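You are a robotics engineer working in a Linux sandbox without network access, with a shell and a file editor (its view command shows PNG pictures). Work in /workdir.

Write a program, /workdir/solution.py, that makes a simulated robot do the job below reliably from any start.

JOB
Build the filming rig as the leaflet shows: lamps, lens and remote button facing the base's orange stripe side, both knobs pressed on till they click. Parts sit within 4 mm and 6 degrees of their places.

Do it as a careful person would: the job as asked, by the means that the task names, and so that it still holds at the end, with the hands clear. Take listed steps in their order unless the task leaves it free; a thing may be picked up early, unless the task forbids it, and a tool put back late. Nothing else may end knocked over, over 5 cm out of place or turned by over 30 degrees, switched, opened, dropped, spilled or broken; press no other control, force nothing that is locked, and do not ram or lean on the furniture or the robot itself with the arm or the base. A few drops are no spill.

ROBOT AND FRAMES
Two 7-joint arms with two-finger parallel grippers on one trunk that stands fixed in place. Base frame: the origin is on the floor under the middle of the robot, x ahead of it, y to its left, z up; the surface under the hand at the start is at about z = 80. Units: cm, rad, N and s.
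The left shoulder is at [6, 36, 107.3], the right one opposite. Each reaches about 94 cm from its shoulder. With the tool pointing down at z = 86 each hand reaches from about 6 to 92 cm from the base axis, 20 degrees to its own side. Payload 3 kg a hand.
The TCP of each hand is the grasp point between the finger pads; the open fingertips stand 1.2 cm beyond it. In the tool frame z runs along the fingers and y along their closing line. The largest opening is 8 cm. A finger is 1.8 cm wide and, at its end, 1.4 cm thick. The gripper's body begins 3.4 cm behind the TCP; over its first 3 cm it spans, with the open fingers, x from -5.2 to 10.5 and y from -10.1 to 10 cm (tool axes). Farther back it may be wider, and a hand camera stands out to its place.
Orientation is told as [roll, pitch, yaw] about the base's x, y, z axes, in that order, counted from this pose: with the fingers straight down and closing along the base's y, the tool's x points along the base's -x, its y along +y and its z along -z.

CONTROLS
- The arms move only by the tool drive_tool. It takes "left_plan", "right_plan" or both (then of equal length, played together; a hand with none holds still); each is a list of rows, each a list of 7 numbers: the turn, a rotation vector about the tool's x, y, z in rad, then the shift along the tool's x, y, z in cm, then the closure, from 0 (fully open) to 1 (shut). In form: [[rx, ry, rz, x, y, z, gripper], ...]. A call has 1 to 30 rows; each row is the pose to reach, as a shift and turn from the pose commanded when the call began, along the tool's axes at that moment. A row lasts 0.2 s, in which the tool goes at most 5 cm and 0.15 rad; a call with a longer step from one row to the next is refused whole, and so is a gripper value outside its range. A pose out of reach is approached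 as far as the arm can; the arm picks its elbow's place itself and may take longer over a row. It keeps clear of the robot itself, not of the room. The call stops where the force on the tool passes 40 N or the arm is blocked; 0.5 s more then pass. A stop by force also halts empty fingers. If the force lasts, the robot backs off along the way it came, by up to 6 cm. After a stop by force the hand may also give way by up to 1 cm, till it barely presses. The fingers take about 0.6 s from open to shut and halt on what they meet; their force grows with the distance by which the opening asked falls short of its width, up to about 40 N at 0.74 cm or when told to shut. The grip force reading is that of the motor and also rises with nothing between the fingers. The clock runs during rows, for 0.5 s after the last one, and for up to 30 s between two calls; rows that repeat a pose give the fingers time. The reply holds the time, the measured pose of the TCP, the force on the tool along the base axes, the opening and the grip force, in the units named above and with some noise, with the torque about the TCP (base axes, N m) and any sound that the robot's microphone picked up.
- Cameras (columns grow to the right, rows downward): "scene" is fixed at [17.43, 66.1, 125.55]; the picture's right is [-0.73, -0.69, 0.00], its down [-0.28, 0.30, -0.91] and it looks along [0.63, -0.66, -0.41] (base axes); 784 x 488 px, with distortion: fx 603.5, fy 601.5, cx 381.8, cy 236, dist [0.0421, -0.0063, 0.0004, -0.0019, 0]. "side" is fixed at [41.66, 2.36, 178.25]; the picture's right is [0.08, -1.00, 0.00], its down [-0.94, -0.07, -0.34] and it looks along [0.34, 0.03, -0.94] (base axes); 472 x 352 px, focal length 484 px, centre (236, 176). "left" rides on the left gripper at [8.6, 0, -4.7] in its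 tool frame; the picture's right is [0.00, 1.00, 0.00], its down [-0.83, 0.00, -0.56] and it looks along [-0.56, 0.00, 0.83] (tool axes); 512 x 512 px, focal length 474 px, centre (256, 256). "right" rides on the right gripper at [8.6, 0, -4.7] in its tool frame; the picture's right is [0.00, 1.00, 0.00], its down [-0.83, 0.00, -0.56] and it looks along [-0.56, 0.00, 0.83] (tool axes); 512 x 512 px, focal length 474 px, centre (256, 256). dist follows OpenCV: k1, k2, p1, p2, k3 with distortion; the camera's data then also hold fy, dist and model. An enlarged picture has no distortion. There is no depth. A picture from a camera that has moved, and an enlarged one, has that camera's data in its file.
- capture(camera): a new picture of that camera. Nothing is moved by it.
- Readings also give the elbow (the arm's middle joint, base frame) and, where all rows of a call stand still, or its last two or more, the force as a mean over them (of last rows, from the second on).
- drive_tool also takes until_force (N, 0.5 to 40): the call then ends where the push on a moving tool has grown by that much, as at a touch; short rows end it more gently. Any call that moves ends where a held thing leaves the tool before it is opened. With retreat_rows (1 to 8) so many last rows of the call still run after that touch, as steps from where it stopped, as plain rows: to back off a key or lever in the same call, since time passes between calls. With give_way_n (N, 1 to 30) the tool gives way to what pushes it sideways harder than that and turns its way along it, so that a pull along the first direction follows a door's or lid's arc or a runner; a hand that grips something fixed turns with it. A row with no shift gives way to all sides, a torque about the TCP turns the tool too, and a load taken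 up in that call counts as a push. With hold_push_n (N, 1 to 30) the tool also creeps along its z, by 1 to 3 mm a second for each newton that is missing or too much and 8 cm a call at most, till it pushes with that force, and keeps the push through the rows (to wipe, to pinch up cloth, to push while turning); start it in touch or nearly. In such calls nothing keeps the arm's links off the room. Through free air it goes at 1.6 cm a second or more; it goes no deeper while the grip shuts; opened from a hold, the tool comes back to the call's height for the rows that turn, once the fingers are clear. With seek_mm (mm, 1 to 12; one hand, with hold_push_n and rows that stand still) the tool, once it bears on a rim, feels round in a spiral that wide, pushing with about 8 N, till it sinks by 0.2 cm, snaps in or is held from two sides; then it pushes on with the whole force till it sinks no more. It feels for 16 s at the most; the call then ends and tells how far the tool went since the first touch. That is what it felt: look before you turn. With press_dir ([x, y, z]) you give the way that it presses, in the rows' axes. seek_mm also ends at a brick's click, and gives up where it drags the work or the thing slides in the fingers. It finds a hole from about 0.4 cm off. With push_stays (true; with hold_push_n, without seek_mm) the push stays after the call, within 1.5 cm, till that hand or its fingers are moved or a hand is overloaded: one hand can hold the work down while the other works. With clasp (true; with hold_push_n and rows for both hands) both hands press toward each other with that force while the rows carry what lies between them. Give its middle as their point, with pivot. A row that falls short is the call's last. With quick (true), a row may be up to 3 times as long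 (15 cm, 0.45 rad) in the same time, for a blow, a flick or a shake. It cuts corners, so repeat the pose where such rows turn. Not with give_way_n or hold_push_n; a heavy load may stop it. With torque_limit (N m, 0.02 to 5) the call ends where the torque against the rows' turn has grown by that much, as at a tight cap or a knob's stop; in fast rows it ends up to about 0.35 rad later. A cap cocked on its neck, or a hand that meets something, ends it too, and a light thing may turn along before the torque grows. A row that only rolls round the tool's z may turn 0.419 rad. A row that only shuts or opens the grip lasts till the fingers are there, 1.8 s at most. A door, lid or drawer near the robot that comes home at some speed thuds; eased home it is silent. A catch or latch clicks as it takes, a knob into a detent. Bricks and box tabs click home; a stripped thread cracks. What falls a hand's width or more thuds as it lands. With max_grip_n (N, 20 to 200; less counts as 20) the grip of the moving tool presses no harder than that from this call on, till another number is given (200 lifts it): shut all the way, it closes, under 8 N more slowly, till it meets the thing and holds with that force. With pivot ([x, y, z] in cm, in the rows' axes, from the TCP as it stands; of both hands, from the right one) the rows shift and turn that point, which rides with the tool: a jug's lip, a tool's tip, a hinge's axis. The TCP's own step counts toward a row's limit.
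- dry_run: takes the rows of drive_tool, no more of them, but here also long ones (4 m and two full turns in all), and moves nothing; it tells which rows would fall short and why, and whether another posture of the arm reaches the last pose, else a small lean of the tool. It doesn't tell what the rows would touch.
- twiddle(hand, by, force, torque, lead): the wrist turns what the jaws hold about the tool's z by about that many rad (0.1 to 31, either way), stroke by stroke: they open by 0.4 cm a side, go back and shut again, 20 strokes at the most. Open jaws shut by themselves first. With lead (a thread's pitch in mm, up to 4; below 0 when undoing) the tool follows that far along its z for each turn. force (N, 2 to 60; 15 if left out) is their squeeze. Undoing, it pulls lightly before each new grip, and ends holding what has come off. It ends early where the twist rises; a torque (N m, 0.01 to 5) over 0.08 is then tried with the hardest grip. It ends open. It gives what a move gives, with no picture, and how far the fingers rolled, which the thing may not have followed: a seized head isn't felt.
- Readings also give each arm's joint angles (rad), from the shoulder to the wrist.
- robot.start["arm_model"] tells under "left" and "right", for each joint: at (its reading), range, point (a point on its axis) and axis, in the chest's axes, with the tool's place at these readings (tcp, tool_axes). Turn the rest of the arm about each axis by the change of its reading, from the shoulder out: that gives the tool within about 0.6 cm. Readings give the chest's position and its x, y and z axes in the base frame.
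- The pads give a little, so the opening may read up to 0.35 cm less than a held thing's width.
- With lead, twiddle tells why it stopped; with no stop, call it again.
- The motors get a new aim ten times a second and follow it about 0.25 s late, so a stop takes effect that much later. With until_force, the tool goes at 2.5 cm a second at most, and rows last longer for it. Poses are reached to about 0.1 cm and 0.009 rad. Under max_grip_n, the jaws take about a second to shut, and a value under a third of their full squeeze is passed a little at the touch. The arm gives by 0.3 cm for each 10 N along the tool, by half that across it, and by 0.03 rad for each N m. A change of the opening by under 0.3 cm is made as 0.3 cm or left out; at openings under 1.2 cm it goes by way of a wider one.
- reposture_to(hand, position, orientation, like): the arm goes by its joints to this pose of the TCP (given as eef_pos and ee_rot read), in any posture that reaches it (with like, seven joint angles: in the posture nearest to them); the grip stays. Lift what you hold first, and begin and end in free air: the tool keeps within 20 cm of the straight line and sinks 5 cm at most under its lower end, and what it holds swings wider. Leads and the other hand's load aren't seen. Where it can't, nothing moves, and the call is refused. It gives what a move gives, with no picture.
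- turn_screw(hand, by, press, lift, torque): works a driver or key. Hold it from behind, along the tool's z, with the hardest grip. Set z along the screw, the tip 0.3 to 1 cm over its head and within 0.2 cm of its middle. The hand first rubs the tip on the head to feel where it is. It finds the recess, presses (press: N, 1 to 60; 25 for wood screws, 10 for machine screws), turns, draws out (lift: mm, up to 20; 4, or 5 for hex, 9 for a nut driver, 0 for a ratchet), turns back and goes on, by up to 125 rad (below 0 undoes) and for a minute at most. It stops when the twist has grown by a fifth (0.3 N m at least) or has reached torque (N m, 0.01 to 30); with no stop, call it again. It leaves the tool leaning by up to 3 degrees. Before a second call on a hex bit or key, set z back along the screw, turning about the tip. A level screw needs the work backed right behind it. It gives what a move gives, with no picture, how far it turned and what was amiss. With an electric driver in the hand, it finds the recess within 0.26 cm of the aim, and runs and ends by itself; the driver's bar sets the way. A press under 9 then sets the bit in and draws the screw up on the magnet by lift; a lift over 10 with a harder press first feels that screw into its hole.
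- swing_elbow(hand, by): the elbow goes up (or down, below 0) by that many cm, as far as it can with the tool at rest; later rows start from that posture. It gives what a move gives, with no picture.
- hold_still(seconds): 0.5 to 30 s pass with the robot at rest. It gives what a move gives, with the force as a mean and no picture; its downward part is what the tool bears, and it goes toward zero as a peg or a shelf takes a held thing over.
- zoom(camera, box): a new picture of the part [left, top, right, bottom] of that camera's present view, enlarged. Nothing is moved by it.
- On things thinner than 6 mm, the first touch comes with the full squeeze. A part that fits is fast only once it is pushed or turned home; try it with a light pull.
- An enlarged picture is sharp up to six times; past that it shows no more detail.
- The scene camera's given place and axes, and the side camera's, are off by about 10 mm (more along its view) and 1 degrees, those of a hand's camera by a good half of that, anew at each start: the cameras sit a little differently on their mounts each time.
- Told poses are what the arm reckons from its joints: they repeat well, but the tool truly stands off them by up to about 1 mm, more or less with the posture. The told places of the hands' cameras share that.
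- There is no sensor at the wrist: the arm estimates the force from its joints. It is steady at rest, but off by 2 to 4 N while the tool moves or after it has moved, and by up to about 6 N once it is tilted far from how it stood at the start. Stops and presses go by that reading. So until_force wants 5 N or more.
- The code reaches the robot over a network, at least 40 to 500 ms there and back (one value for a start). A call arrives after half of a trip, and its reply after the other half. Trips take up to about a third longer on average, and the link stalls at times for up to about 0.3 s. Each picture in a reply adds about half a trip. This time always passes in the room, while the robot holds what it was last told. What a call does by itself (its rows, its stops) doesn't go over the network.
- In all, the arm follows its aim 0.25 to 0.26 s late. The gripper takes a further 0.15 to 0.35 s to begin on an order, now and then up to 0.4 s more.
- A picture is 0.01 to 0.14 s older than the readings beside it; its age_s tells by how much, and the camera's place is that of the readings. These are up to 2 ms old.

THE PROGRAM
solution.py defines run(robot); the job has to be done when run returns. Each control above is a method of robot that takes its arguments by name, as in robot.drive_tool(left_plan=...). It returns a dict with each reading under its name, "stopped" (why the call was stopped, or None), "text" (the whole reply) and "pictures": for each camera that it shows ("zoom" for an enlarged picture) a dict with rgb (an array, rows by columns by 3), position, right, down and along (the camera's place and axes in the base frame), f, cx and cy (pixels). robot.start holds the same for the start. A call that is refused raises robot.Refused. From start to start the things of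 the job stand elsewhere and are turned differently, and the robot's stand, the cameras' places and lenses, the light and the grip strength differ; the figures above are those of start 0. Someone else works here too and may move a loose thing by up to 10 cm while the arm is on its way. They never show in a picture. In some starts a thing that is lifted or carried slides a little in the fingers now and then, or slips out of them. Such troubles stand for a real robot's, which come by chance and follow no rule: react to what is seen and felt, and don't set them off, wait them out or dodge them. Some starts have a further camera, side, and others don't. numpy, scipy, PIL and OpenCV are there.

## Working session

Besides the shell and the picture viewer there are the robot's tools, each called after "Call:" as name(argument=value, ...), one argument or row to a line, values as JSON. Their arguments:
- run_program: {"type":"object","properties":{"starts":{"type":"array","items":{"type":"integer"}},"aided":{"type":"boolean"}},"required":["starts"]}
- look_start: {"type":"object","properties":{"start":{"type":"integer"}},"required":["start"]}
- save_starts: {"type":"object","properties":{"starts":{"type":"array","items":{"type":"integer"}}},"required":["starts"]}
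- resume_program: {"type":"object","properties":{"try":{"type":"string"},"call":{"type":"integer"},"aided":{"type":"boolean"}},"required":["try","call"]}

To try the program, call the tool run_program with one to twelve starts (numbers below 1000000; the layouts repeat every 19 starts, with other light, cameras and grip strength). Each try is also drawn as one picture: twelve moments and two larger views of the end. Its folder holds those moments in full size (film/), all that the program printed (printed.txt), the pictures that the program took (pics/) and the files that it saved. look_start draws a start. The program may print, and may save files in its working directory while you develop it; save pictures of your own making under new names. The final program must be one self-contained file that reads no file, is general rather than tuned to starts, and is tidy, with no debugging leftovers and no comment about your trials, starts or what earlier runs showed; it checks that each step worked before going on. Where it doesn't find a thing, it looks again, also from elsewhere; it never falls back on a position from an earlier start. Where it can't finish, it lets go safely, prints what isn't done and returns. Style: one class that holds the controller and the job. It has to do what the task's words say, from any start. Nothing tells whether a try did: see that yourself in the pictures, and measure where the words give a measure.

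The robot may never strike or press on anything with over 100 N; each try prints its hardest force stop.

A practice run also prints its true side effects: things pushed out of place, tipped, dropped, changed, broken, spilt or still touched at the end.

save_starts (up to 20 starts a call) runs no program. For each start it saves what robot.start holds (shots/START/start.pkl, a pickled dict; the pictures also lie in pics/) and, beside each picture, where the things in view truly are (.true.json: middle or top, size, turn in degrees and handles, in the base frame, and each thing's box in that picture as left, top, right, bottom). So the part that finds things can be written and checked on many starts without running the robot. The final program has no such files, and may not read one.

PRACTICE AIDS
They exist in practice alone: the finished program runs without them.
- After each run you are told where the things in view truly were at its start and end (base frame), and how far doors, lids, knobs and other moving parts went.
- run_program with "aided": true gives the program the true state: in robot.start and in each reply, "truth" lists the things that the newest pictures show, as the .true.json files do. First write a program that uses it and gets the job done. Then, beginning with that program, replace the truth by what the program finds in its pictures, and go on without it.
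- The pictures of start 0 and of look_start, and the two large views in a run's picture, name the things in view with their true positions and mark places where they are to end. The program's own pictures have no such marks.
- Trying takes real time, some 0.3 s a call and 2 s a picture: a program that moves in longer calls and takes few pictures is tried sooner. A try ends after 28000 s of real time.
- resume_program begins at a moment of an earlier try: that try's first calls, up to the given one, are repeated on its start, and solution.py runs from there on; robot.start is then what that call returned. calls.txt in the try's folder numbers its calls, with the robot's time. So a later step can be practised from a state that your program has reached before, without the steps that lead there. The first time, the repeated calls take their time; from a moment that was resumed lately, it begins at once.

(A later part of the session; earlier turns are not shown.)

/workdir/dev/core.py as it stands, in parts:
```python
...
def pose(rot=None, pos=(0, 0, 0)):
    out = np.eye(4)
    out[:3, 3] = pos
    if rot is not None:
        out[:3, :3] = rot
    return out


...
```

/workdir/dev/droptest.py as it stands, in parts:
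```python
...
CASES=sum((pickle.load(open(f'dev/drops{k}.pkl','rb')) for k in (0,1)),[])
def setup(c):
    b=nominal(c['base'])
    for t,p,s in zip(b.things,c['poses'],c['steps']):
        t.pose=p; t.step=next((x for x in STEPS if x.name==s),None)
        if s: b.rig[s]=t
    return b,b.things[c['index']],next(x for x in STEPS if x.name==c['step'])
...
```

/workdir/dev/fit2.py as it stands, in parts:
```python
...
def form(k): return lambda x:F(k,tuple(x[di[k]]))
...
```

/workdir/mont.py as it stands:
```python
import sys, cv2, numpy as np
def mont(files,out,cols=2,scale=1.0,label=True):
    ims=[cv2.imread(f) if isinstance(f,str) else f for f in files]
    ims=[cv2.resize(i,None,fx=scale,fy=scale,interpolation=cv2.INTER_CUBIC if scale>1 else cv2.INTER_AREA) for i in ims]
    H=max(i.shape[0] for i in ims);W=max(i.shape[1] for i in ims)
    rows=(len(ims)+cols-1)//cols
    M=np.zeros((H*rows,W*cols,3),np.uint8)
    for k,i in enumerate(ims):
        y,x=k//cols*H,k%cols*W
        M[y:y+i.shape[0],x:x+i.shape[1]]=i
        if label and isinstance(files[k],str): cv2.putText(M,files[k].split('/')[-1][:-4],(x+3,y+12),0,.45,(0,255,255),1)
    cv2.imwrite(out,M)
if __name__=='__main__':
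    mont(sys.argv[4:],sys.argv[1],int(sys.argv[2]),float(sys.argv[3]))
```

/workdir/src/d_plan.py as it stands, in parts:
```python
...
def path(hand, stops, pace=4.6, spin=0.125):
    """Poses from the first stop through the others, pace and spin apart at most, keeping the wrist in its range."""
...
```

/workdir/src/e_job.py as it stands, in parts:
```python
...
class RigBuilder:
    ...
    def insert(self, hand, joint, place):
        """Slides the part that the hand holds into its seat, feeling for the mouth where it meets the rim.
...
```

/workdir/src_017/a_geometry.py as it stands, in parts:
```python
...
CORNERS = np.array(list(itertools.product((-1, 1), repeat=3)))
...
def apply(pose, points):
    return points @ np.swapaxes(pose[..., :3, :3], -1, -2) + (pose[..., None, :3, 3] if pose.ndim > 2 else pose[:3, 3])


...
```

```bash
cd /workdir && sed -n 400,900p src/e_job.py
```

```text
        form, turns = part.form, PARTS[part.kind].turns
        upright = (part.pose @ symmetries(part.kind))[:, 2, 2].max()
        rests = RESTS[[0, 3, 5] + [1] * (turns < 3) + [2, 4] * (turns < 2)]
        for rest in rests[rests[:, 2, 2] > upright - 0.8]:
            halves = np.abs(rest[:3, :3]) @ form.half
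            yaws = turn(np.outer(np.arange(0, 6.28 / turns if abs(rest[2, 2]) > 0.5 else 6.28, np.pi / 4), Z))
            spots = shift(np.array(self.free_spots(part)) + halves[2] * Z)
            poses = (spots[:, None] @ yaws @ rest @ shift(-form.middle)).reshape(-1, 4, 4)
            if halves[2] < 8 * halves[:2].min():
                free = clearance(poses, form, self.known(part)) > 0.5
                yield None, poses[free], 1 + 0.05 * (halves[2] / halves.min()) ** 2
        for other in STEPS:
            if PARTS[other.kind] is PARTS[step.kind] and other.kind != step.kind and other.name not in self.rig:
                yield other, (self.rig[other.parent].pose @ other.seat)[None], 2

    def rise(self, part):
        """How far a part has to be lifted to be clear of its rack or seat."""
        heights = np.arange(2.5, 7.1, 0.5)
        return heights[np.argmax(clearance(raised(part.pose, heights), part.form, self.known(part)) > 0.3)]

    def options(self, part, step, ways):
        """The moves that bring a part toward its seat, directly or by way of a station, with their total costs."""
        alike, usual, obstacles = symmetries(part.kind), list(grasps(part.kind)), self.known(part) + self.room
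        yaws, seat, holder = alike[:PARTS[part.kind].turns], self.rig[step.parent].pose @ step.seat, self.working

        def effort(poses, copies, way, wanted, rise, lean_cost):
            places, wanted = (poses[:, None] @ copies).reshape(-1, 4, 4), np.broadcast_to(wanted, (2, len(way.poses)))
            costs = efforts(self.hands, places, way, wanted, obstacles, rise, lean_cost)
            return costs.reshape(2, len(poses), len(copies), len(way.poses))

        def putting(joint, poses, way, wanted):
            return effort(poses, yaws, way, wanted, *((joint.rise, 5) if joint else (2.5, 2)))

        def moves(joint, poses, onward):
            for way, take in takes:
                put = putting(joint, poses, way, np.isfinite(take).any(1)) + np.reshape(onward, (-1, 1, 1))
                totals = take.min(1) + put.min((1, 2))
                for h, g in np.argwhere(np.isfinite(totals)):
                    spot, yaw = divmod(put[h, ..., g].argmin(), len(yaws))
                    move = Record(hand=self.hands[h], part=part, joint=joint, width=way.width, grasp=way.poses[g],
                                  alike=alike[take[h, :, g].argmin()], place=poses[spot] @ yaws[yaw])
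                    move.cost = totals[h, g] + 1.5 * sum(
                        old.hand is move.hand and old.part is part and old.joint is joint
                        and norm(difference(old.grasp, move.grasp)[3:]) < 0.2 for old in self.failed_moves)
                    yield move

        if holder.load is part:
            takes = [(Record(width=holder.span, poses=inverse(holder.grip)[None]),
                      np.array([[[0 if hand is holder else np.inf]] for hand in self.hands]))]
        else:
            takes = [(way, effort(part.pose[None], alike, way, True, self.rise(part), 2)[:, 0] + way.costs)
                     for way in ways if len(way.poses)]
        takes = [(way, take) for way, take in takes if np.isfinite(take).any()]
        found = list(moves(step, seat[None], 0))
        if takes and min((move.cost for move in found), default=9) > 3:
            fits = [putting(step, seat[None], way, True).min((1, 2)) + way.costs for way in usual]
            for joint, poses, cost in self.stations(part, step):
                if len(poses):
                    onward = [(effort(poses, alike, way, np.isfinite(fit), 2.5, 2) + fit[:, None, None]).min((0, 2, 3))
                              for way, fit in zip(usual, fits)]
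                    found += moves(joint, poses, cost + np.minimum(np.min(onward, 0), 25 - 5 * poses[:, 2, 2]))
        return found

    def moves_for(self, parts, step):
        """The moves for these parts, cheapest first; odd grasps are tried where the usual ones serve badly."""
        moves = []
        for ways in (grasps, odd_grasps):
            if all(move.cost > 10 for move in moves):
                moves += [move for part in parts for move in self.options(part, step, ways(part.kind))]
        return sorted(moves, key=lambda move: move.cost)

    def plan(self, step):
        """The cheapest move toward this step that the arm can follow."""
        load = self.working.load
        parts = [load] if load else [thing for thing in self.known() if thing.kind == step.kind and not thing.step]
        for move in self.moves_for(parts, step)[:30]:
            hand, take, put = move.hand, move.part.pose @ move.alike @ move.grasp, move.place @ move.grasp
            over = [within_reach(hand, raised(tool, max(108 - tool[2, 3], 0))) for tool in (take, put)]
            if self.can_follow(hand, [over[0], take, over[0], over[1], put]):
                return move
        if load:
            self.set_down(self.working)
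        for part in parts * (not load):
            self.disprove(part)
        raise RuntimeError(f'no grasp brings the {step.kind} to its place')

    # ------------------------------------------------------------ handling

    def clasp(self, hand, part, width):
        """Shuts the fingers. False if they don't meet the part's width."""
        squeeze = PARTS[part.kind].squeeze
        self.jaws(hand, width - squeeze if squeeze else 0)
        return max(width - 0.3 - (squeeze or 0), 0.1) < self.width(hand) < width + 0.25

    def take(self, move):
        """Looks closely at the part, grasps it and lifts it clear. False if it isn't where the move has it."""
        hand, part = move.hand, move.part
        part.pose = planned = part.pose @ move.alike
        hand.opening = min(move.width + 1.3, 8)
        self.travel(hand, part.pose @ move.grasp @ shift(-7 * Z))
        lever = -planned[:3, :3] @ part.form.middle
        seen = self.track(self.look(hand), part, part.cov + doubt(0.15, 0.04, lever),
                          part.cov + doubt((1, 1, 0.2), (0.05, 0.05, 0.3), lever))
        if seen is False:
            self.disprove(part)
            return False
        self.settle(part)
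        part.pose = nearest_alike(part.kind, part.pose, planned)
        goal, rise = part.pose @ move.grasp, self.rise(part)
        if not close(goal, planned @ move.grasp, 1):
            return False
        self.glide(hand, within_reach(hand, goal @ shift(-2.5 * Z), 0.3), pace=2.5)
        if not self.feel(hand, goal, 10, 0.5) and norm(difference(hand.aim, goal)[:3]) > 0.4:
            raise RuntimeError(f'the fingers do not get round the {part.kind}')
        if not self.clasp(hand, part, move.width):
            self.let_go(hand, move.width)
            raise RuntimeError(f'the fingers missed the {part.kind}')
        hand.load, hand.grip, hand.span = part, inverse(move.grasp), move.width
        upward = part.pose[:3, 2] if part.pose[2, 2] > 0.99 else Z
        self.glide(hand, shift(rise * upward) @ hand.aim, pace=1.3)
        return True

    def let_go(self, hand, width):
        hand.load, hand.opening = None, min(width + 1.2, 8)
        self.drive(hand, path(hand, [hand.aim, self.tool(hand)]))
        self.glide(hand, *within_reach(hand, hand.aim @ shift([-3 * Z, -7 * Z]), 0.3), pace=2.3, settle=2)

    def stand(self, hand, place):
        """Puts the part that the hand holds down on the mat or the table."""
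        part = hand.load
        self.travel(hand, raised(place, 3) @ inverse(hand.grip))
        if self.track_load(self.look(hand), hand) is not False:
            self.glide(hand, raised(place, 1.5) @ inverse(hand.grip), pace=2)
        self.feel(hand, raised(place, -0.6) @ inverse(hand.grip), 6)
        self.let_go(hand, hand.span)
        part.cov = doubt(0.15, 0.03)
        part.lost = self.track(self.look(hand), part, part.cov, doubt(0.6, 0.2)) is False
        self.settle(part)

    def set_down(self, hand):
        """Puts the part down on a free spot, on the face that is lowest."""
        part = hand.load
        upward = np.abs(part.pose[2, :3]).argmax()
        pose = turn(tipping(part.pose[:3, upward] * np.sign(part.pose[2, upward]), Z)) @ part.pose
        middle = self.free_spots(part)[0] + part.form.half[upward] * Z
        self.stand(hand, shift(middle - apply(pose, part.form.middle)) @ pose)

    def insert(self, hand, joint, place):
        """Slides the part that the hand holds into its seat, feeling for the mouth where it meets the rim.

        False if the part or its seat turns out to be placed so differently that the move needs planning anew.
        """
        part, parent = hand.load, self.rig[joint.parent]
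        seat = inverse(parent.pose) @ place

        def tool_over(gap):
            return parent.pose @ shift(joint.aside * X + (joint.depth + gap) * Z) @ seat @ inverse(hand.grip)

        def height():
            return (inverse(parent.pose @ seat) @ part.pose)[2, 3]

        planned = tool_over(1)
        self.travel(hand, tool_over(4.5))
        for reach in (None, 3, 4, 6):
            picture = self.look(hand)
            seen = self.track_load(picture, hand), self.track_rig(picture, parent)
            if seen[0] is False or (seen[1] is False and not reach):
                self.set_down(hand)
                raise RuntimeError(f'the {part.kind} or the {joint.parent} is not where it was')
            if not close(tool_over(1), planned, 0.8):
                return False
            if reach:
                axis, mouth = parent.pose[:3, 2], apply(parent.pose @ seat, (joint.depth + 0.5) * Z)
                start = frame(hand.aim[:3, :3], mouth - picture.tool[:3, :3] @ hand.grip[:3, 3])
                self.drive(hand, shift(-np.outer(np.arange(0, joint.depth + 1.3, 0.25), axis)) @ start, until_force=8)
                if height() > 0.5:
                    self.drive(hand, np.array([hand.aim] * 2), hold_push_n=10, seek_mm=reach,
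                               press_dir=(-axis @ hand.aim[:3, :3]).tolist())
                    hand.aim = shift(-0.5 * axis) @ self.tool(hand)
                if height() < max(0.5, joint.depth - 0.8):
                    return True
                self.glide(hand, shift((joint.depth + 1.5 - height()) * axis) @ hand.aim, pace=1)
            if not self.feel(hand, tool_over(1), 10, 0.5, settle=2):
                break
        raise RuntimeError(f'the {part.kind} does not go into its seat')

    def press_knob(self, hand, axis, clicks):
        """Presses the knob that the hand holds till it clicks; failing that, presses on its top with the fingertips."""
        knob = hand.load
        if self.clicks == clicks:
            self.feel(hand, shift(-1.8 * axis) @ hand.aim, 28, 0.2)
        if self.clicks == clicks:
            self.let_go(hand, hand.span)
            self.jaws(hand, 0)
            top = frame(hand.aim[:3, :3], apply(knob.pose, 1.5 * Z) - 1.15 * hand.aim[:3, 2])
            self.glide(hand, shift(1.2 * axis) @ top, pace=2)
            self.feel(hand, shift(-2.5 * axis) @ top, 35, 0.2)
            self.glide(hand, shift(1.2 * axis) @ top, pace=1)
        if self.clicks == clicks:
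            raise RuntimeError('the knob does not click')

    def fit_part(self, move, step):
        """Seats the part that the hand holds, lets go of it, and looks whether it stays."""
        hand, part, joint, clicks = move.hand, move.part, move.joint, self.clicks
        parent = self.rig[joint.parent]
        if not self.insert(hand, joint, move.place):
            return
        if joint.clicks:
            self.press_knob(hand, parent.pose[:3, 2], clicks)
        part.pose, part.cov = parent.pose @ joint.seat, doubt(0.1, 0.03)
        if joint is step:
            part.step, self.rig[step.name] = step, part
        self.let_go(hand, move.width)
        picture = self.look(hand)
        self.track_rig(picture, self.rig['base'])
        seen = self.track(picture, part, part.cov, doubt((0.3, 0.3, 1), 0.08))
        if not joint.clicks and (seen is False or not self.is_seated(part, joint)):
            raise RuntimeError(f'the {part.kind} does not seem to be in its seat')
        if all(other.parent != joint.name for other in STEPS):
            part.pose = parent.pose @ joint.seat
        self.failed_moves.clear()

    def advance(self, step):
        """Makes one move toward this step, unless a part has to be found first."""
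        for part in self.things:
            if part.lost:
                return self.find_again(part)
        move = self.plan(step)
        try:
            if move.hand.load or self.take(move):
                if move.joint:
                    self.fit_part(move, step)
                else:
                    self.stand(move.hand, move.place)
        except RuntimeError:
            self.failed_moves += [move] * (not move.part.lost)
            raise

    def recover(self):
        """Backs the hand away from whatever went amiss; with free fingers, looks whether the rig has suffered."""
        hand = self.working
        away = raised(hand.aim, 2) if hand.load else hand.aim @ shift(-4 * Z)
        self.feel(hand, within_reach(hand, away), 20, 0.5)
        if not hand.load:
            self.inspect()

    def open_steps(self):
        return [step for step in STEPS if step.name not in self.rig]

    def build(self):
        self.survey()
        setbacks, shaken = 0, False
        for _ in range(90):
            try:
                if shaken:
                    self.recover()
                shaken = False
                if self.open_steps():
                    self.advance(self.open_steps()[0])
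                if not self.open_steps():
                    self.inspect()
                    if not self.open_steps():
                        return
            except (RuntimeError, self.robot.Refused) as trouble:
                setbacks, shaken = setbacks + 1, True
                print(f'Setback: {trouble}.')
                if setbacks > 15:
                    break
        raise RuntimeError('too many setbacks')

    def withdraw(self):
        """Puts down what is still held, and takes the hand clear."""
        hand = self.working
        if hand.load:
            self.set_down(hand)
        self.travel(hand, hand.home)


def run(robot):
    builder = RigBuilder(robot)
    for task in (builder.build, builder.withdraw):
        try:
            task()
        except (RuntimeError, LookupError, robot.Refused) as trouble:
            print(f'Stopped: {trouble}.')
    undone = ', '.join(step.name for step in builder.open_steps())
    print(f'Not done: {undone}.' if undone else 'The rig is built.')
```

```bash
cd /workdir && cat dev/harness.py dev/off.py dev/finds.py
```

```text
# ================================================================ DEV HARNESS
import pickle as _pk, time as _tm, traceback as _tb
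np.set_printoptions(precision=3, suppress=True, linewidth=200)
_DROPS = DROPSPEC; _ARMED = [None, 0]; _TODO = []; _RNG = [None]; _STEP = [None]
_LOG = []; _F = [None]; _B = [None]; _N = [0]
def _w(*a):
    b = _B[0]
    if _F[0]: print(f"[{b.reading.get('time_s', 0):6.1f} c{_N[0]}]", *a, file=_F[0], flush=True)
def _snapthing(t): return dict(kind=t.kind, pose=t.pose.copy(), cov=t.cov, lost=t.lost, step=t.step and t.step.name)
def _state(b):
    return dict(things=[_snapthing(t) for t in b.things], floor=b.floor, mat=b.mat and b.mat.pose,
                hands=[{k: (v if k != 'load' else v and [t is v for t in b.things].index(True)) for k, v in vars(h).items()} for h in b.hands], working=b.working and b.working.name)
class _Spy:
    def __init__(s, r): s._r = r; s.start = r.start; s.Refused = r.Refused
    def __getattr__(s, n):
        f = getattr(s._r, n)
        def g(**k):
            _N[0] += 1
            cut = n == 'drive_tool' and _ARMED[0] is not None and 'until_force' not in k
            if cut:
                key = next(a for a in k if a.endswith('_plan')); rows = k[key]
                if _ARMED[0] >= len(rows) and _ARMED[1] == 0: _ARMED[0] -= len(rows); _ARMED[1] = 1; cut = False
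                else:
                    i = min(_ARMED[0], len(rows) - 1); rows = (rows + rows[-1:] * 4)[:i + 4]; _ARMED[0] = None
                    k = {**k, key: [r_[:6] + [max(0, 1 - (_B[0].working.span + 1.5) / 8) if j >= i else r_[6]] for j, r_ in enumerate(rows)]}
                    _w('DROP', _B[0].working.load.kind, 'row', i)
            try:
                r = f(**k)
                if cut: r['stopped'] = 'the held thing left the tool'
            except Exception as e: _w('REFUSED', n, str(e)[:300]); raise
            if n == 'zoom':
                d = dict(r['pictures']['zoom']); d['jpg'] = cv2.imencode('.png', d.pop('rgb'))[1]
                _LOG.append(dict(data=d, cam=k['camera'], call=_N[0], state=_state(_B[0]), width=_B[0].reading[k['camera'] + '_grip_width'], fits=[], truth=r.get('truth')))
                _w('picture', len(_LOG) - 1)
            elif n == 'dry_run':
                if 'every row is in reach' not in r['text']: _w('dry', r['text'][:260].replace('\n', ' '))
            else:
                h = k.get('hand') or ('left' if 'left_plan' in k else 'right')
                o = {a: b for a, b in k.items() if not a.endswith('_plan') and a != 'press_dir'}
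                extra = [l for l in r['text'].split('\n') if any(w in l for w in ('sound', 'heard', 'click', 'thud', 'first touch', 'short'))]
                _w(n[:5], h[0], len(k.get(h + '_plan', [])), o or '', r[h + '_eef_pos'], 'F', r[h + '_contact_force'], 'w', r[h + '_grip_width'], 'j', np.round(r[h + '_joint angles'], 1).tolist(), (r['stopped'] or '')[:50], *extra)
            return r
        return g
def _wrap(name, after=None):
    f = getattr(RigBuilder, name)
    def g(self, *a, **k):
        t0 = _tm.process_time()
        try: r = f(self, *a, **k)
        except Exception as e:
            _w('EXC in', name, repr(e)); raise
        if after: after(self, r, _tm.process_time() - t0, *a)
        return r
    setattr(RigBuilder, name, g)
_obs = observe
def observe(picture, form, belief, others=()):
    r = _obs(picture, form, belief, others)
    kind = next((k for k, v in SHAPES.items() if v is form), 'fingers')
    if _B[0] and _B[0].mat is not None:
        d = r and difference(r.pose, belief.pose)
        _w('  obs', kind, r and f'q{r.quality:.2f} s{r.share:.2f} d{d[:3].round(2)} {np.degrees(d[3:]).round(1)} sd{np.sqrt(np.diag(r.cov))[:3].round(2)}')
        if _LOG: _LOG[-1]['fits'].append(dict(kind=kind, prior=belief.pose, cov=belief.cov, pose=r and r.pose, q=r and r.quality))
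    return r
def _deg(p): return np.degrees(difference(p, np.eye(4))[3:]).round(1)
def _after_survey(b, r, t):
    _w('survey cpu', round(t), 'floor', round(b.floor, 3), 'mat', b.mat.pose[:3, 3], 'eyes', *[difference(h.eye, h.mount) for h in b.hands])
    for t in b.things: _w('  ', t.kind, 'LOST' if t.lost else (apply(t.pose, t.form.middle).round(2), _deg(t.pose)))
def _after_plan(b, m, t, step):
    _STEP[0] = step.name
    o = [(np.degrees(bearing(m.hand, p)[0][:2]).round(), round(np.degrees(bearing(m.hand, p)[1])), round(float(spare_reach(m.hand, p)), 1)) for p in (m.part.pose @ m.alike @ m.grasp, m.place @ m.grasp)]
    _w('PLAN', step.name, m.hand.name, f'cost {m.cost:.1f} w{m.width}', '' if m.joint is step else 'STATION ' + (m.joint.name if m.joint else str(m.place[:3, 3].round())), m.grasp[:3, 3], *o[0], '->', *o[1], f'cpu {t:.1f}')
def _after_step(b, r, t, step):
    if step.name in b.rig:
        seat = b.rig[step.parent].pose @ step.seat
        d = difference(nearest_alike(step.kind, b.rig[step.name].pose, seat), seat)
        _w('DONE', step.name, d[:3].round(2), np.degrees(d[3:]).round(1), 'abs', apply(b.rig[step.name].pose, SHAPES[step.kind].middle).round(2), _deg(b.rig[step.name].pose))
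def _after_find(b, r, t, part):
    _w('FOUND', part.kind, apply(part.pose, part.form.middle).round(2), _deg(part.pose), 'cpu', round(t), _true(part))
def _after_inspect(b, r, t):
    _w('INSPECTED open', [s.name for s in b.open_steps()][:3], 'lost', [t.kind for t in b.things if t.lost])
_NAMES = {'base': 'rig base', 'lamp': 'lamp head', 'battery': 'battery pack'}
def _true(t):
    tr = _LOG and _LOG[-1]['truth']
    if not tr: return ''
    tr = tr['things'] if isinstance(tr, dict) else tr
    m = apply(t.pose, t.form.middle); c = [x for x in tr if _NAMES.get(t.kind, t.kind) in x['name']]
    if not c: return 'no truth'
    x = min(c, key=lambda x: norm(m - x['centre'])); e = m - x['centre']
    return f"err {e.round(2)} tilt {x['tilt']}/{np.degrees(np.arccos(np.clip(t.pose[2, 2], -1, 1))):.0f}" + (' BIG' if norm(e) > .45 else '')
def _after_track(b, r, t, picture, thing, *d):
    if b.mat is not None and _true(thing): _w('  trk', thing.kind, r, _true(thing))
_wrap('track', _after_track)
def _after_clasp(b, r, t, *a):
    if r and _STEP[0] in _TODO:
        _TODO.remove(_STEP[0]); _ARMED[:] = [int(_RNG[0].integers(1, 10)), 0]
_wrap('clasp', _after_clasp)
_wrap('survey', _after_survey); _wrap('plan', _after_plan); _wrap('advance', _after_step); _wrap('find_again', _after_find); _wrap('inspect', _after_inspect)
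for _n in ('take', 'insert', 'stand', 'press_knob', 'recover', 'set_down'): _wrap(_n, (lambda n: lambda b, r, t, *a: _w('<', n, r if isinstance(r, (bool, np.bool_)) else ''))(_n))
_init = RigBuilder.__init__
def _newinit(self, robot):
    _B[0] = self; _init(self, _Spy(robot))
    _RNG[0] = np.random.default_rng(int(robot.start['pictures']['left']['rgb'].sum()))
    if isinstance(_DROPS, int): _TODO[:] = [STEPS[i].name for i in _RNG[0].permutation(16)[:_DROPS]]
    else: _TODO[:] = _DROPS
    if _TODO: _w('to drop', _TODO)
RigBuilder.__init__ = _newinit
_run = run
def run(robot):
    _F[0] = open('trace.txt', 'w')
    try: _run(robot)
    except Exception:
        _w(_tb.format_exc()); print('FAILED', _tb.format_exc()[-400:])
    finally:
        b = _B[0]
        _pk.dump(dict(log=_LOG, end=_state(b)), open('log.pkl', 'wb'))
        print('time', b.reading['time_s'], 'done', len(b.rig) - 1)
"""offline helpers: rebuild the builder from a run's log"""
import pickle, glob, sys, types, os
sys.path.insert(0,'/workdir')
import numpy as np, cv2
np.set_printoptions(precision=3, suppress=True, linewidth=200)
G = {}
exec(''.join(open(f).read() for f in sorted(glob.glob('/workdir/src/[a-e]_*.py'))), G)
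globals().update({k: v for k, v in G.items() if not k.startswith('__')})
from mont import mont
def rundir(r):
    return r if os.path.isdir(r) else sorted(glob.glob(f'/workdir/runs/*{r}'))[-1]
def load(r): return pickle.load(open(rundir(r) + '/log.pkl', 'rb'))
def builder(state):
    b = RigBuilder.__new__(RigBuilder)
    b.floor = state['floor']; b.failed_moves = []; b.mirages = []; b.rig = {}; b.things = []
    for t in state['things']:
        st = next((s for s in STEPS if s.name == t['step']), None)
        b.things.append(Record(kind=t['kind'], form=SHAPES[t['kind']], pose=t['pose'], cov=t['cov'], lost=t['lost'], step=st))
        if st: b.rig[st.name] = b.things[-1]
        if t['kind'] == 'base': b.rig['base'] = b.things[-1]
    b.racks = [t for t in b.things if t.kind.endswith('rack')]
    b.hands = [Record(**h) for h in state['hands']]
    for h in b.hands: h.load = b.things[h.load] if isinstance(h.load, int) and h.load is not None and h.load is not False else None
    if state['mat'] is not None:
        b.mat = Record(form=SHAPES['mat'], pose=state['mat'], lost=False)
        b.room = [b.mat, *surroundings(b.mat.pose)]
    b.working = b.hands[0]
    return b
def pic(e, hands=None):
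    d = dict(e['data']); d['rgb'] = cv2.imdecode(d['jpg'], 1)
    p = picture_from(d); p.rgb = d['rgb']
    h = Record(**next(h for h in (hands or e['state']['hands']) if h['name'] == e['cam']))
    p.hand, p.opening = h, e['width']
    p.tool = RigBuilder.camera_pose(d) @ inverse(h.mount); p.camera = p.tool @ h.eye
    return RigBuilder.located(p)
def draw(p, items, z=2, others=()):
    im = cv2.resize(p.rgb[..., ::-1].copy(), None, fx=z, fy=z, interpolation=cv2.INTER_CUBIC)
    for form, pose, col in items:
        rows = edges_seen(form, apply(inverse(pose), p.camera[:3, 3]))
        pts = apply(pose, rows[:, :3]); pts = pts[shown(p, pts, others)] if len(pts) else pts
        for u, v in project(p, pts)[0] if len(pts) else []:
            cv2.circle(im, (int(((u + .5) * z - .5) * 16), int(((v + .5) * z - .5) * 16)), 14, col, -1, cv2.LINE_AA, 4)
    return im
def show(r, idx, out, z=1.5, cols=2, crop=None, marks=True):
    L = load(r); ims = []
    for i in idx:
        e = L['log'][i]; p = pic(e, L['end']['hands']); items = []
        for f in e['fits'] if marks else []:
            if f['pose'] is not None and f['kind'] in SHAPES: items.append((SHAPES[f['kind']], f['pose'], (255, 0, 255) if f['q'] > .45 else (255, 0, 0)))
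        im = draw(p, items, z)
        if crop: im = im[int(crop[1] * z):int(crop[3] * z), int(crop[0] * z):int(crop[2] * z)].copy()
        cv2.putText(im, str(i), (5, 20), 0, .7, (255, 255, 0), 2); ims.append(im)
    mont(ims, out, cols, 1)
if __name__ == '__main__':
    a = sys.argv
    show(a[1], [int(x) for x in a[2].split()], a[3], float(a[4]) if len(a) > 4 else 1.5, int(a[5]) if len(a) > 5 else 2, [int(x) for x in a[6].split()] if len(a) > 6 and a[6] else None, len(a) <= 7)
"""replays the search for lost parts on logged pictures"""
import sys,re; sys.path.insert(0,'/workdir/dev')
from off import *
NAMES={'base':'rig base','lamp':'lamp head','battery':'battery pack'}
def events(run):
    last=None
    for l in open(rundir(run)+'/trace.txt'):
        m=re.search(r'\] picture (\d+)',l)
        if m: last=int(m[1])
        m=re.search(r'FOUND (.*?) \[',l)
        if m: yield m[1],last
def error(e,kind,pose):
    tr=e['truth']; tr=tr['things'] if isinstance(tr,dict) else tr
    m=apply(pose,SHAPES[kind].middle); c=[norm(m-x['centre']) for x in tr if NAMES.get(kind,kind) in x['name'] and not (kind=='microphone' and 'wind' in x['name'])]
    return min(c,default=99)
if __name__=='__main__':
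  for run in sys.argv[1:]:
    L=load(run); seen=set()
    old=[pic(e,L['end']['hands']) for e in L['log'][:12]]; start=builder(L['log'][12]['state'])
    for kind,i in events(run):
        if list(seen).count(kind)>1 or sum(k==kind for k,_ in seen)>1: continue
        seen.add((kind,i))
        e=L['log'][i]; b=builder(e['state']); P=[pic(x,L['end']['hands']) for x in L['log'][i-1:i+1]]
        pl=[p for h,r in ((0,FLAT),(1.8,FLAT),(0,ASKEW),(1.5,ASKEW)) for p in search(P,SHAPES[kind],b.floor+h,b.known(),r,b.in_front)]
        for st in b.open_steps():
            if st.kind==kind and st.parent in b.rig: pl.append(confirm(P,SHAPES[kind],b.rig[st.parent].pose@st.seat,b.known()))
        pl.sort(key=lambda p:-p.evidence); out=[]; mids=[]
        for p in pl:
            m=apply(p.pose,p.form.middle)
            if len(out)<4 and all(norm(m-x)>1 for x in mids):
                mids.append(m); o=confirm(old,p.form,p.pose,[t for t in start.known() if t.kind!=kind])
                out.append(f"{'T' if error(e,kind,p.pose)<.6 else 'f'} q{p.quality:.2f} e{p.evidence:.0f} old{o.quality:.2f}")
        print(run[4:],i,f'{kind:13s}',' | '.join(out),flush=True)
```

```bash
cd /workdir && for s in 5 17; do echo == $s; grep -E "FOUND|DROP|EXC in adv" runs/018_start$s/trace.txt | tail -6 | cut -c1-200; grep -B12 "FOUND orange" runs/018_start$s/trace.txt | grep picture | head -3; done; cat dev/droptest.py dev/dropgen.py
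```

```text
== 5
[1016.3 c400] EXC in advance RuntimeError('the orange filter slipped out of the fingers')
[1043.4 c410] FOUND orange filter [ 80.49 -26.4   82.36] [ -0.4 116.1  -1.4] cpu 12 err [-0.01 -0.1   0.06] tilt 116/116
[1043.4 c410] EXC in advance RuntimeError('no grasp brings the orange filter to its place')
[1190.4 c444] FOUND orange filter [ 80.49 -26.36  82.33] [ -0.6 116.3  -1.4] cpu 125 err [-0.01 -0.06  0.03] tilt 116/116
[1190.4 c444] EXC in advance RuntimeError('no grasp brings the orange filter to its place')
[1355.7 c479] EXC in advance LookupError('the orange filter is not to be found')
[1039.4 c408] picture 111
[1043.4 c410] picture 112
[1155.0 c433] picture 123
== 17
[ 841.3 c379] EXC in advance RuntimeError('no grasp brings the orange filter to its place')
[ 874.5 c388] FOUND orange filter [ 86.03 -26.85  82.12] [ -1.8 113.3   0.8] cpu 12 err [ 0.03 -0.05 -0.08] tilt 113/113
[ 874.5 c388] EXC in advance RuntimeError('no grasp brings the orange filter to its place')
[1009.2 c422] FOUND orange filter [ 86.06 -26.86  82.1 ] [-149.2   -1.9  -98.4] cpu 116 err [ 0.06 -0.06 -0.1 ] tilt 113/113
[1009.2 c422] EXC in advance RuntimeError('no grasp brings the orange filter to its place')
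[1167.4 c457] EXC in advance LookupError('the orange filter is not to be found')
[ 837.7 c377] picture 101
[ 841.3 c379] picture 102
[ 870.9 c386] picture 105
import sys; sys.path.insert(0,'/workdir/dev')
from simplan import *
CASES=sum((pickle.load(open(f'dev/drops{k}.pkl','rb')) for k in (0,1)),[])
def setup(c):
    b=nominal(c['base'])
    for t,p,s in zip(b.things,c['poses'],c['steps']):
        t.pose=p; t.step=next((x for x in STEPS if x.name==s),None)
        if s: b.rig[s]=t
    return b,b.things[c['index']],next(x for x in STEPS if x.name==c['step'])
def best(b,p,st):
    if hasattr(b,'moves_for'): return next(iter(b.moves_for([p],st)),None)
    return min(b.options(p,st),key=lambda m:m.cost,default=None)
def test(i):
    c=CASES[i]; b,p,st=setup(c); b.settle(p); out=f"{i:3d} {c['base']} {st.name:13s} at {(apply(p.pose,p.form.middle)-[*c['base'],80.5]).round(1)} up {p.pose[2,:3].round(2)}"; t0=time.process_time()
    for n in range(5):
        m=best(b,p,st)
        if not m: out+=' NONE'; break
        gap=clearance((p.pose@m.alike@m.grasp)[None],hand_form(m.width,m.width+1.2),b.known(p)+b.room)[0]
        out+=f' | {m.hand.name[0]} w{m.width} c{m.cost:.0f} g{gap:.2f}'; p.pose=m.place
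        if m.joint is st: out+=' OK'; break
    else: out+=' LOOP'
    print(out,f'cpu {time.process_time()-t0:.0f}',flush=True)
if __name__=='__main__':
    for i in eval(sys.argv[1]): test(i)
"""drops my own part models from the planned carry paths, to get plausible rest poses for testing the planner"""
import sys; sys.path.insert(0,'/workdir/dev')
from simplan import *
import mujoco, copy
rng=np.random.default_rng(int(sys.argv[1]))
def q(p): x,y,z,w=Rotation.from_matrix(p[:3,:3]).as_quat(); return f'{w} {x} {y} {z}'
def v(a): return ' '.join(str(float(x)/100) for x in a)
def geoms(t):
    k=getattr(t,'kind','')
    if k in('knob','microphone'): return f'<geom type="cylinder" pos="{v(t.form.middle)}" size="{v(t.form.half[[0,2]])}"/>'
    if k=='windshield': return f'<geom type="cylinder" pos="0 0 .016" size=".017 .016"/><geom type="sphere" pos="0 0 .027" size=".015"/>'
    return ''.join(f'<geom type="box" pos="{v(s[:3])}" size="{v(s[3:])}"/>' for s in t.form.solids if s[3:].min()>.05)
def drop(b,part,pose,vel):
    xml='<mujoco><option timestep=".001"/><default><geom friction=".6 .005 .0003" condim="6" solref=".006 1" density="800"/></default><worldbody>'
    for t in b.known(part)+b.room: xml+=f'<body pos="{v(t.pose[:3,3])}" quat="{q(t.pose)}">{geoms(t)}</body>'
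    xml+=f'<body pos="{v(pose[:3,3])}" quat="{q(pose)}"><freejoint/>{geoms(part)}</body></worldbody></mujoco>'
    m=mujoco.MjModel.from_xml_string(xml); d=mujoco.MjData(m); d.qvel[:3]=vel/100; d.qvel[3:]=rng.normal(0,1.5,3)
    mujoco.mj_step(m,d,3000); w,x,y,z=d.qpos[3:7]
    return frame(Rotation.from_quat([x,y,z,w]).as_matrix(),d.qpos[:3]*100)
cases=[]
for base in [(77.3,5),(77.3,-5),(72.3,0),(67.3,-10),(67.3,5)][int(sys.argv[1])::2]:
    b=nominal(base)
    for st in STEPS:
        for _ in range(4):
            m=b.moves_for([p for p in b.things if p.kind==st.kind and not p.step],st)[0]; p=m.part; h=m.hand
            p.pose=p.pose@m.alike; h.aim=raised(p.pose@m.grasp,b.rise(p)); h.load,h.grip=p,inverse(m.grasp); b.working=h; h.opening=0
            b.reading={f'{h.name}_grip_width':m.width}; got=[]
            b.glide=lambda hand,*stops,**k: got.append(path(hand,[hand.aim,*stops]))
            b.travel(h,raised(m.place,(m.joint.depth+4.5) if m.joint else 3)@m.grasp); P=np.r_[h.aim[None],got[0]]@h.grip; h.load=None
            for _ in range(3):
                i=min(rng.integers(0,9),len(P)-2); rest=drop(b,p,nudge(P[i],difference(P[i+1],P[i])*rng.random()),(P[i+1,:3,3]-P[i,:3,3])*5)
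                cases.append(dict(base=base,step=st.name,poses=[rest if t is p else t.pose.copy() for t in b.things],steps=[t.step and t.step.name for t in b.things],index=[t is p for t in b.things].index(True)))
            p.pose=m.place
            if m.joint is st: break
        p.step=st; b.rig[st.name]=p; p.pose=b.rig[st.parent].pose@st.seat
pickle.dump(cases,open(f'dev/drops{sys.argv[1]}.pkl','wb')); print(len(cases))
```

```bash
cd /workdir && python3 dev/off.py 018_start5 "111 112" /tmp/a.png 1.3 2 && python3 dev/off.py 018_start17 "101 102" /tmp/b.png 1.3 2 && python3 -c "
import cv2,numpy as np
cv2.imwrite('/tmp/c.png',np.vstack([cv2.imread('/tmp/a.png'),cv2.imread('/tmp/b.png')]))"; cat dev/simplan.py
```

```text
"""plans the whole job offline for a layout, from nominal places"""
import sys; sys.path.insert(0,'/workdir/dev')
from off import *
import json
ST=load('008_start3')['end']
NAMES={'rig base':'base','lamp head':'lamp','battery pack':'battery','camera cradle':'cradle','pocket camera':'camera','stick microphone':'microphone','microphone windshield':'windshield','shutter remote':'remote','lamp knob':'knob'}
def nominal(base):
    b=builder(ST); B=shift([*base,80.5]); b.things=[]; b.rig={}; b.floor=80.5
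    def add(k,p): b.things.append(Record(kind=k,form=SHAPES[k],pose=B@shift(p),cov=doubt(.05,.005),lost=False,step=None)); return b.things[-1]
    b.rig['base']=add('base',(0,0,0)); b.racks=[add('narrow rack',(-1,20.5,0)),add('wide rack',(-2,-21.5,0))]
    for k,p in [('long post',(-10,20.5,.4)),('long post',(2,20.5,.4)),('short post',(-4,20.5,.4)),('microphone',(8,20.5,.4)),('lamp',(-10,29,0)),('lamp',(0,29,0)),('cradle',(9.5,31,0)),('knob',(-10,36,0)),('knob',(-4,36,0)),('battery',(-10.5,-30,0)),('battery',(-10.5,-36,0)),('camera',(-2,-33,0)),('windshield',(6.5,-33,0)),('remote',(-8.5,-21.5,.4)),('blue filter',(-2,-21.5,.4)),('orange filter',(4.5,-21.5,.4))]: add(k,p)
    b.mat=Record(form=SHAPES['mat'],pose=B@shift([-.8,0,0]),lost=False); b.room=[b.mat,*surroundings(b.mat.pose)]
    return b
import time
def go(b,steps=STEPS):
    for st in steps:
        for _ in range(4):
            t0=time.process_time()
            moves=b.moves_for([p for p in b.things if p.kind==st.kind and not p.step],st)
            if not moves: print('  ',st.name,'NONE'); p=[p for p in b.things if p.kind==st.kind and not p.step][0]; p.pose=b.rig[st.parent].pose@st.seat; break
            m=moves[0]; p=m.part
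            o=[(np.degrees(bearing(m.hand,t)[0][:2]).round(),round(np.degrees(bearing(m.hand,t)[1])),round(float(spare_reach(m.hand,t)),1), round(float(clearance(t[None],hand_form(m.width,m.width+1.2),b.known(p)+b.room)[0]),2)) for t in (p.pose@m.alike@m.grasp,m.place@m.grasp)]
            print(f'   {st.name:14s}',m.hand.name[0],f'{m.cost:4.1f} w{m.width}','' if m.joint is st else 'STATION '+(m.joint.name if m.joint else str(m.place[:3,3].round())),m.grasp[:3,3].round(2),*o[0],'->',*o[1],f'cpu {time.process_time()-t0:.1f}')
            p.pose=m.place
            if m.joint is st: break
        p.step=st; b.rig[st.name]=p; p.pose=b.rig[st.parent].pose@st.seat
if __name__=='__main__':
    for a in sys.argv[1:]:
        print(a); go(nominal([float(x) for x in a.split(',')]))
```

View /tmp/c.png

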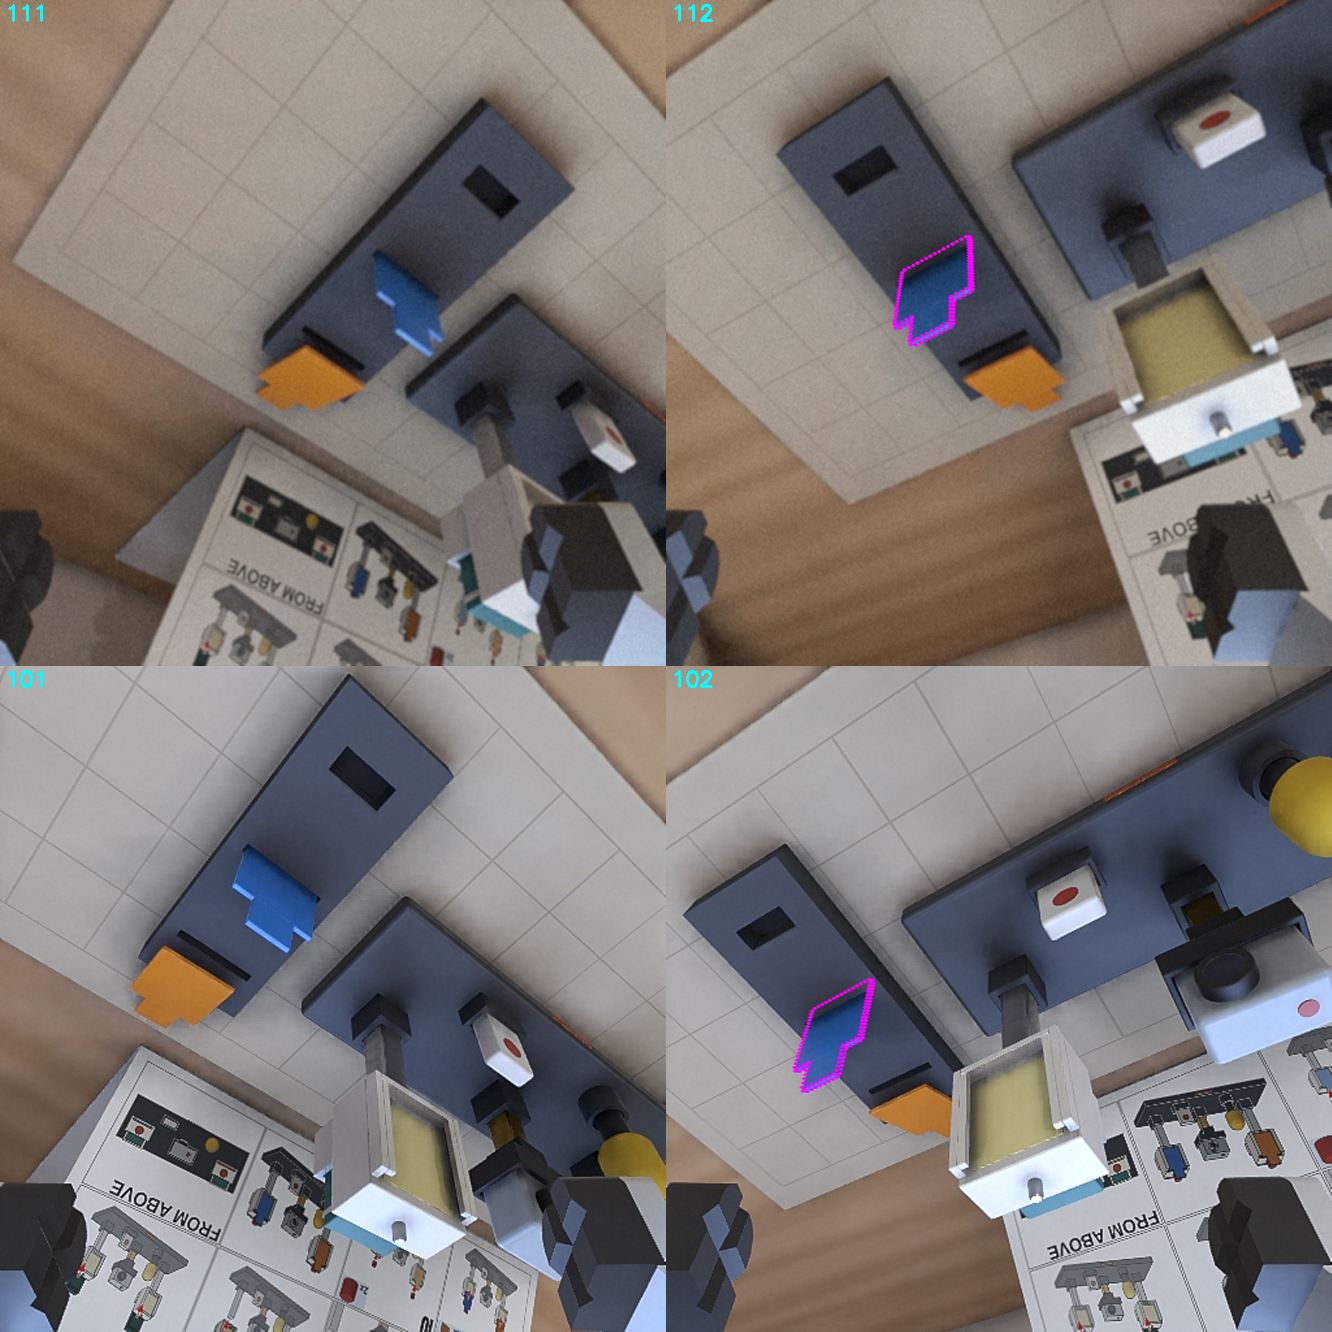

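```bash
cd /workdir && cat > /tmp/h.py <<'E'
import sys; sys.path.insert(0,'/workdir/dev')
from droptest import *
rows=[]
for i,c in enumerate(CASES):
    b,p,st=setup(c); cs=apply(p.pose,p.form.middle+p.form.half*CORNERS); m=apply(p.pose,p.form.middle)-[*c['base'],80.5]
    low=cs[:,2].min()-80.5
    if low>0.6: rows.append((round(low,1),i,st.name,m.round(1),p.pose[2,:3].round(2)))
for r in sorted(rows,key=lambda r:r[0]): print(*r)
M=np.array([apply(setup(c)[1].pose,setup(c)[1].form.middle) for c in CASES]); print(np.percentile(M,[0,1,5,50,95,99,100],axis=0))
E
OMP_NUM_THREADS=1 python3 /tmp/h.py
```

```text
0.7 65 windshield [  2.7 -16.5   2.5] [-1.   -0.03 -0.  ]
0.8 173 right post [-4.7 15.2  2.5] [-0.98 -0.17  0.14]
0.9 111 remote [ -4.6 -15.3   2.2] [-0.97  0.18 -0.15]
1.2 52 right knob [-0.3 12.9  2.5] [-0.67  0.74  0.  ]
1.3 109 microphone [-3.7 -0.1  2.5] [-0.41  0.91  0.  ]
1.3 162 microphone [3.3 8.5 2.5] [ 0.52  0.85 -0.  ]
1.3 221 microphone [ 4.3 10.   2.5] [ 0.39 -0.92 -0.  ]
1.4 2 microphone [-1.9 -0.8  2.5] [-0.23 -0.97  0.  ]
1.6 3 remote [ 1.1 -4.9  2.2] [-1. -0.  0.]
1.6 5 remote [-3.9 -9.2  4.2] [-0.  0.  1.]
1.6 7 windshield [ 1.5 -5.3  3.7] [ 0. -0.  1.]
1.6 16 left post [-0.6  3.   2.4] [ 1.  0. -0.]
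1.6 45 orange filter [-1.2 10.2  3.3] [ 0.75  0.66 -0.  ]
1.6 48 blue filter [-1.1 -7.1  3.9] [-0.3   0.95 -0.  ]
1.6 60 remote [ -4.1 -11.3   3.1] [-0.  1.  0.]
1.6 61 remote [-1.8 -0.1  3.1] [-0. -1. -0.]
1.6 66 right post [-3.9 11.2  2.4] [-0. -1.  0.]
1.6 68 right post [-2.1  8.8  2.4] [-0. -1.  0.]
1.6 73 left post [2.3 4.7 6. ] [ 0.   -0.73  0.69]
1.6 91 right battery [  1.2 -15.8   2.6] [-1.   -0.09  0.02]
1.6 119 right post [3.5 6.8 3.6] [ 0.   -0.98 -0.22]
1.6 120 short post [ 2.5 14.4  2.4] [-0. -1. -0.]
1.6 122 short post [-1.7  9.8  2.4] [-0.  1. -0.]
1.6 124 left post [0.3 8.2 2.4] [-0.  1.  0.]
1.6 125 left post [3.6 3.6 2.4] [-0.  1.  0.]
1.6 134 right lamp [-0.2 15.3  5.3] [-0.02  0.07  1.  ]
1.6 137 left lamp [-3.3 17.1  5.4] [0.05 0.07 1.  ]
1.6 168 windshield [ 1.  -7.   3.7] [0. 0. 1.]
1.6 170 windshield [  2.1 -14.4   3.7] [-0.  0.  1.]
1.6 172 right post [-0.2  0.4  4.6] [-0.    0.91  0.41]
1.6 174 short post [-1.4  8.9  5.2] [ 0.   -0.29  0.96]
1.6 177 left post [-3.3  8.9  2.4] [-1. -0. -0.]
1.6 179 left post [1.  4.8 6. ] [-0.   -0.73  0.69]
1.6 192 left lamp [-0.9 14.5  5.1] [-0. -0.  1.]
1.6 233 short post [-3.8 15.9  2.6] [-0.   -1.   -0.07]
1.6 243 right lamp [-4.2 11.9  5.1] [ 0. -0.  1.]
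1.7 104 right knob [ 1.  22.5  2.9] [ 0.89 -0.45  0.  ]
1.7 158 right knob [-6.  21.7  2.9] [ 0.49  0.87 -0.  ]
2.0 4 remote [ -4.7 -18.7   2.6] [-1. -0.  0.]
2.0 12 short post [-0.6 18.7  2.8] [0. 1. 0.]
2.0 15 left post [ 2.1 18.9  2.8] [ 0. -1.  0.]
2.0 25 right lamp [-5.3 20.1  5.5] [-0.  0.  1.]
2.0 26 right lamp [-9.8 20.3  5.5] [-0.  0.  1.]
2.0 50 blue filter [ -2.  -21.6   5.9] [0. 0. 1.]
2.0 67 right post [-6.4 19.1  2.8] [ 1. -0.  0.]
2.0 69 short post [-4.  18.9  2.8] [-0.  1.  0.]
2.0 70 short post [-8.3 21.7  2.8] [-1. -0.  0.]
2.0 72 left post [ 2.3 18.9  2.8] [0. 1. 0.]
2.0 74 left post [ 2.3 19.   2.8] [0. 1. 0.]
2.0 96 orange filter [  0.6 -19.7   4.5] [ 0.79 -0.    0.62]
2.0 97 orange filter [  4.5 -21.4   5.9] [-0.  0.  1.]
2.0 117 right post [ 8.4 22.4  2.8] [-1. -0. -0.]
2.0 145 left battery [-10.3 -20.7   4.6] [0. 0. 1.]
2.0 151 orange filter [  2.7 -20.    2.1] [1. 0. 0.]
2.0 153 blue filter [  2.2 -24.2   2.1] [ 1. -0.  0.]
2.0 164 microphone [ 8.  20.5  5.6] [0. 0. 1.]
2.0 165 remote [ -7.6 -19.1   4.6] [ 0. -0.  1.]
2.0 175 short post [-4.  20.5  5.5] [-0.  0.  1.]
2.0 185 camera [  1.7 -21.2   3.8] [-1.  0. -0.]
2.0 188 right lamp [-2.4 19.4  5.5] [-0.  0.  1.]
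2.0 193 left lamp [-3.7 21.   5.5] [-0. -0.  1.]
2.0 200 right battery [  1.6 -21.1   2.8] [-1. -0.  0.]
2.0 204 orange filter [  4.5 -21.3   5.9] [-0.  0.  1.]
2.0 206 orange filter [  2.3 -19.7   2.1] [-1. -0.  0.]
2.0 207 blue filter [  4.1 -18.4   2.1] [ 1.  0. -0.]
2.0 208 blue filter [ -9.3 -20.3   2.1] [-1. -0.  0.]
2.0 220 microphone [ 8.  20.5  5.6] [0. 0. 1.]
2.0 228 right post [-7.6 18.8  2.8] [-1. -0.  0.]
2.0 229 right post [-10.   20.5   7.5] [ 0.   -0.01  1.  ]
2.0 231 short post [-4.  20.5  5.5] [0. 0. 1.]
2.0 232 short post [-4.  20.5  5.5] [0. 0. 1.]
2.0 234 left post [ 1.5 13.7  4.4] [0.02 0.96 0.29]
2.0 258 orange filter [  2.1 -21.    2.1] [-1. -0.  0.]
2.0 259 orange filter [  4.3 -20.4   2.1] [ 1. -0.  0.]
2.0 262 blue filter [ -7.1 -18.7   2.1] [-1.  0.  0.]
3.2 112 remote [-2.7 -5.9  5.8] [-0.  0.  1.]
3.2 113 remote [-3.  -6.6  5.8] [0. 0. 1.]
3.2 166 remote [-3.  -6.7  5.8] [-0.  0.  1.]
3.2 223 remote [-2.4 -5.1  5.8] [0. 0. 1.]
3.2 224 remote [-2.3 -5.2  5.8] [0. 0. 1.]
3.6 0 microphone [-2.6  5.6  7.2] [-0.  0.  1.]
3.6 57 microphone [-2.6  5.6  7.2] [-0. -0.  1.]
3.6 58 microphone [-2.6  5.6  7.2] [0. 0. 1.]
3.6 219 microphone [-2.6  5.6  7.2] [-0.  0.  1.]
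10.8 44 orange filter [  0.3 -11.   14.7] [-0. -0.  1.]
10.8 49 blue filter [  0.3 -11.1  14.7] [ 0. -0.  1.]
10.8 209 blue filter [  0.3 -11.   14.7] [0. 0. 1.]
12.6 247 left lamp [ 2.4 11.1 16.1] [-0.  0.  1.]
13.8 99 blue filter [  0.3 -12.1  18.1] [-0.   -0.76  0.65]
13.8 154 blue filter [ 0.6 -9.9 18.3] [0.16 0.66 0.73]
[[ 44.311 -50.188  80.65 ]
 [ 48.23  -44.889  80.65 ]
 [ 55.207 -32.961  80.806]
 [ 69.626   4.862  82.83 ]
 [ 83.621  34.032  86.4  ]
 [ 89.649  40.997  95.613]
 [ 96.242  41.772  98.769]]
```

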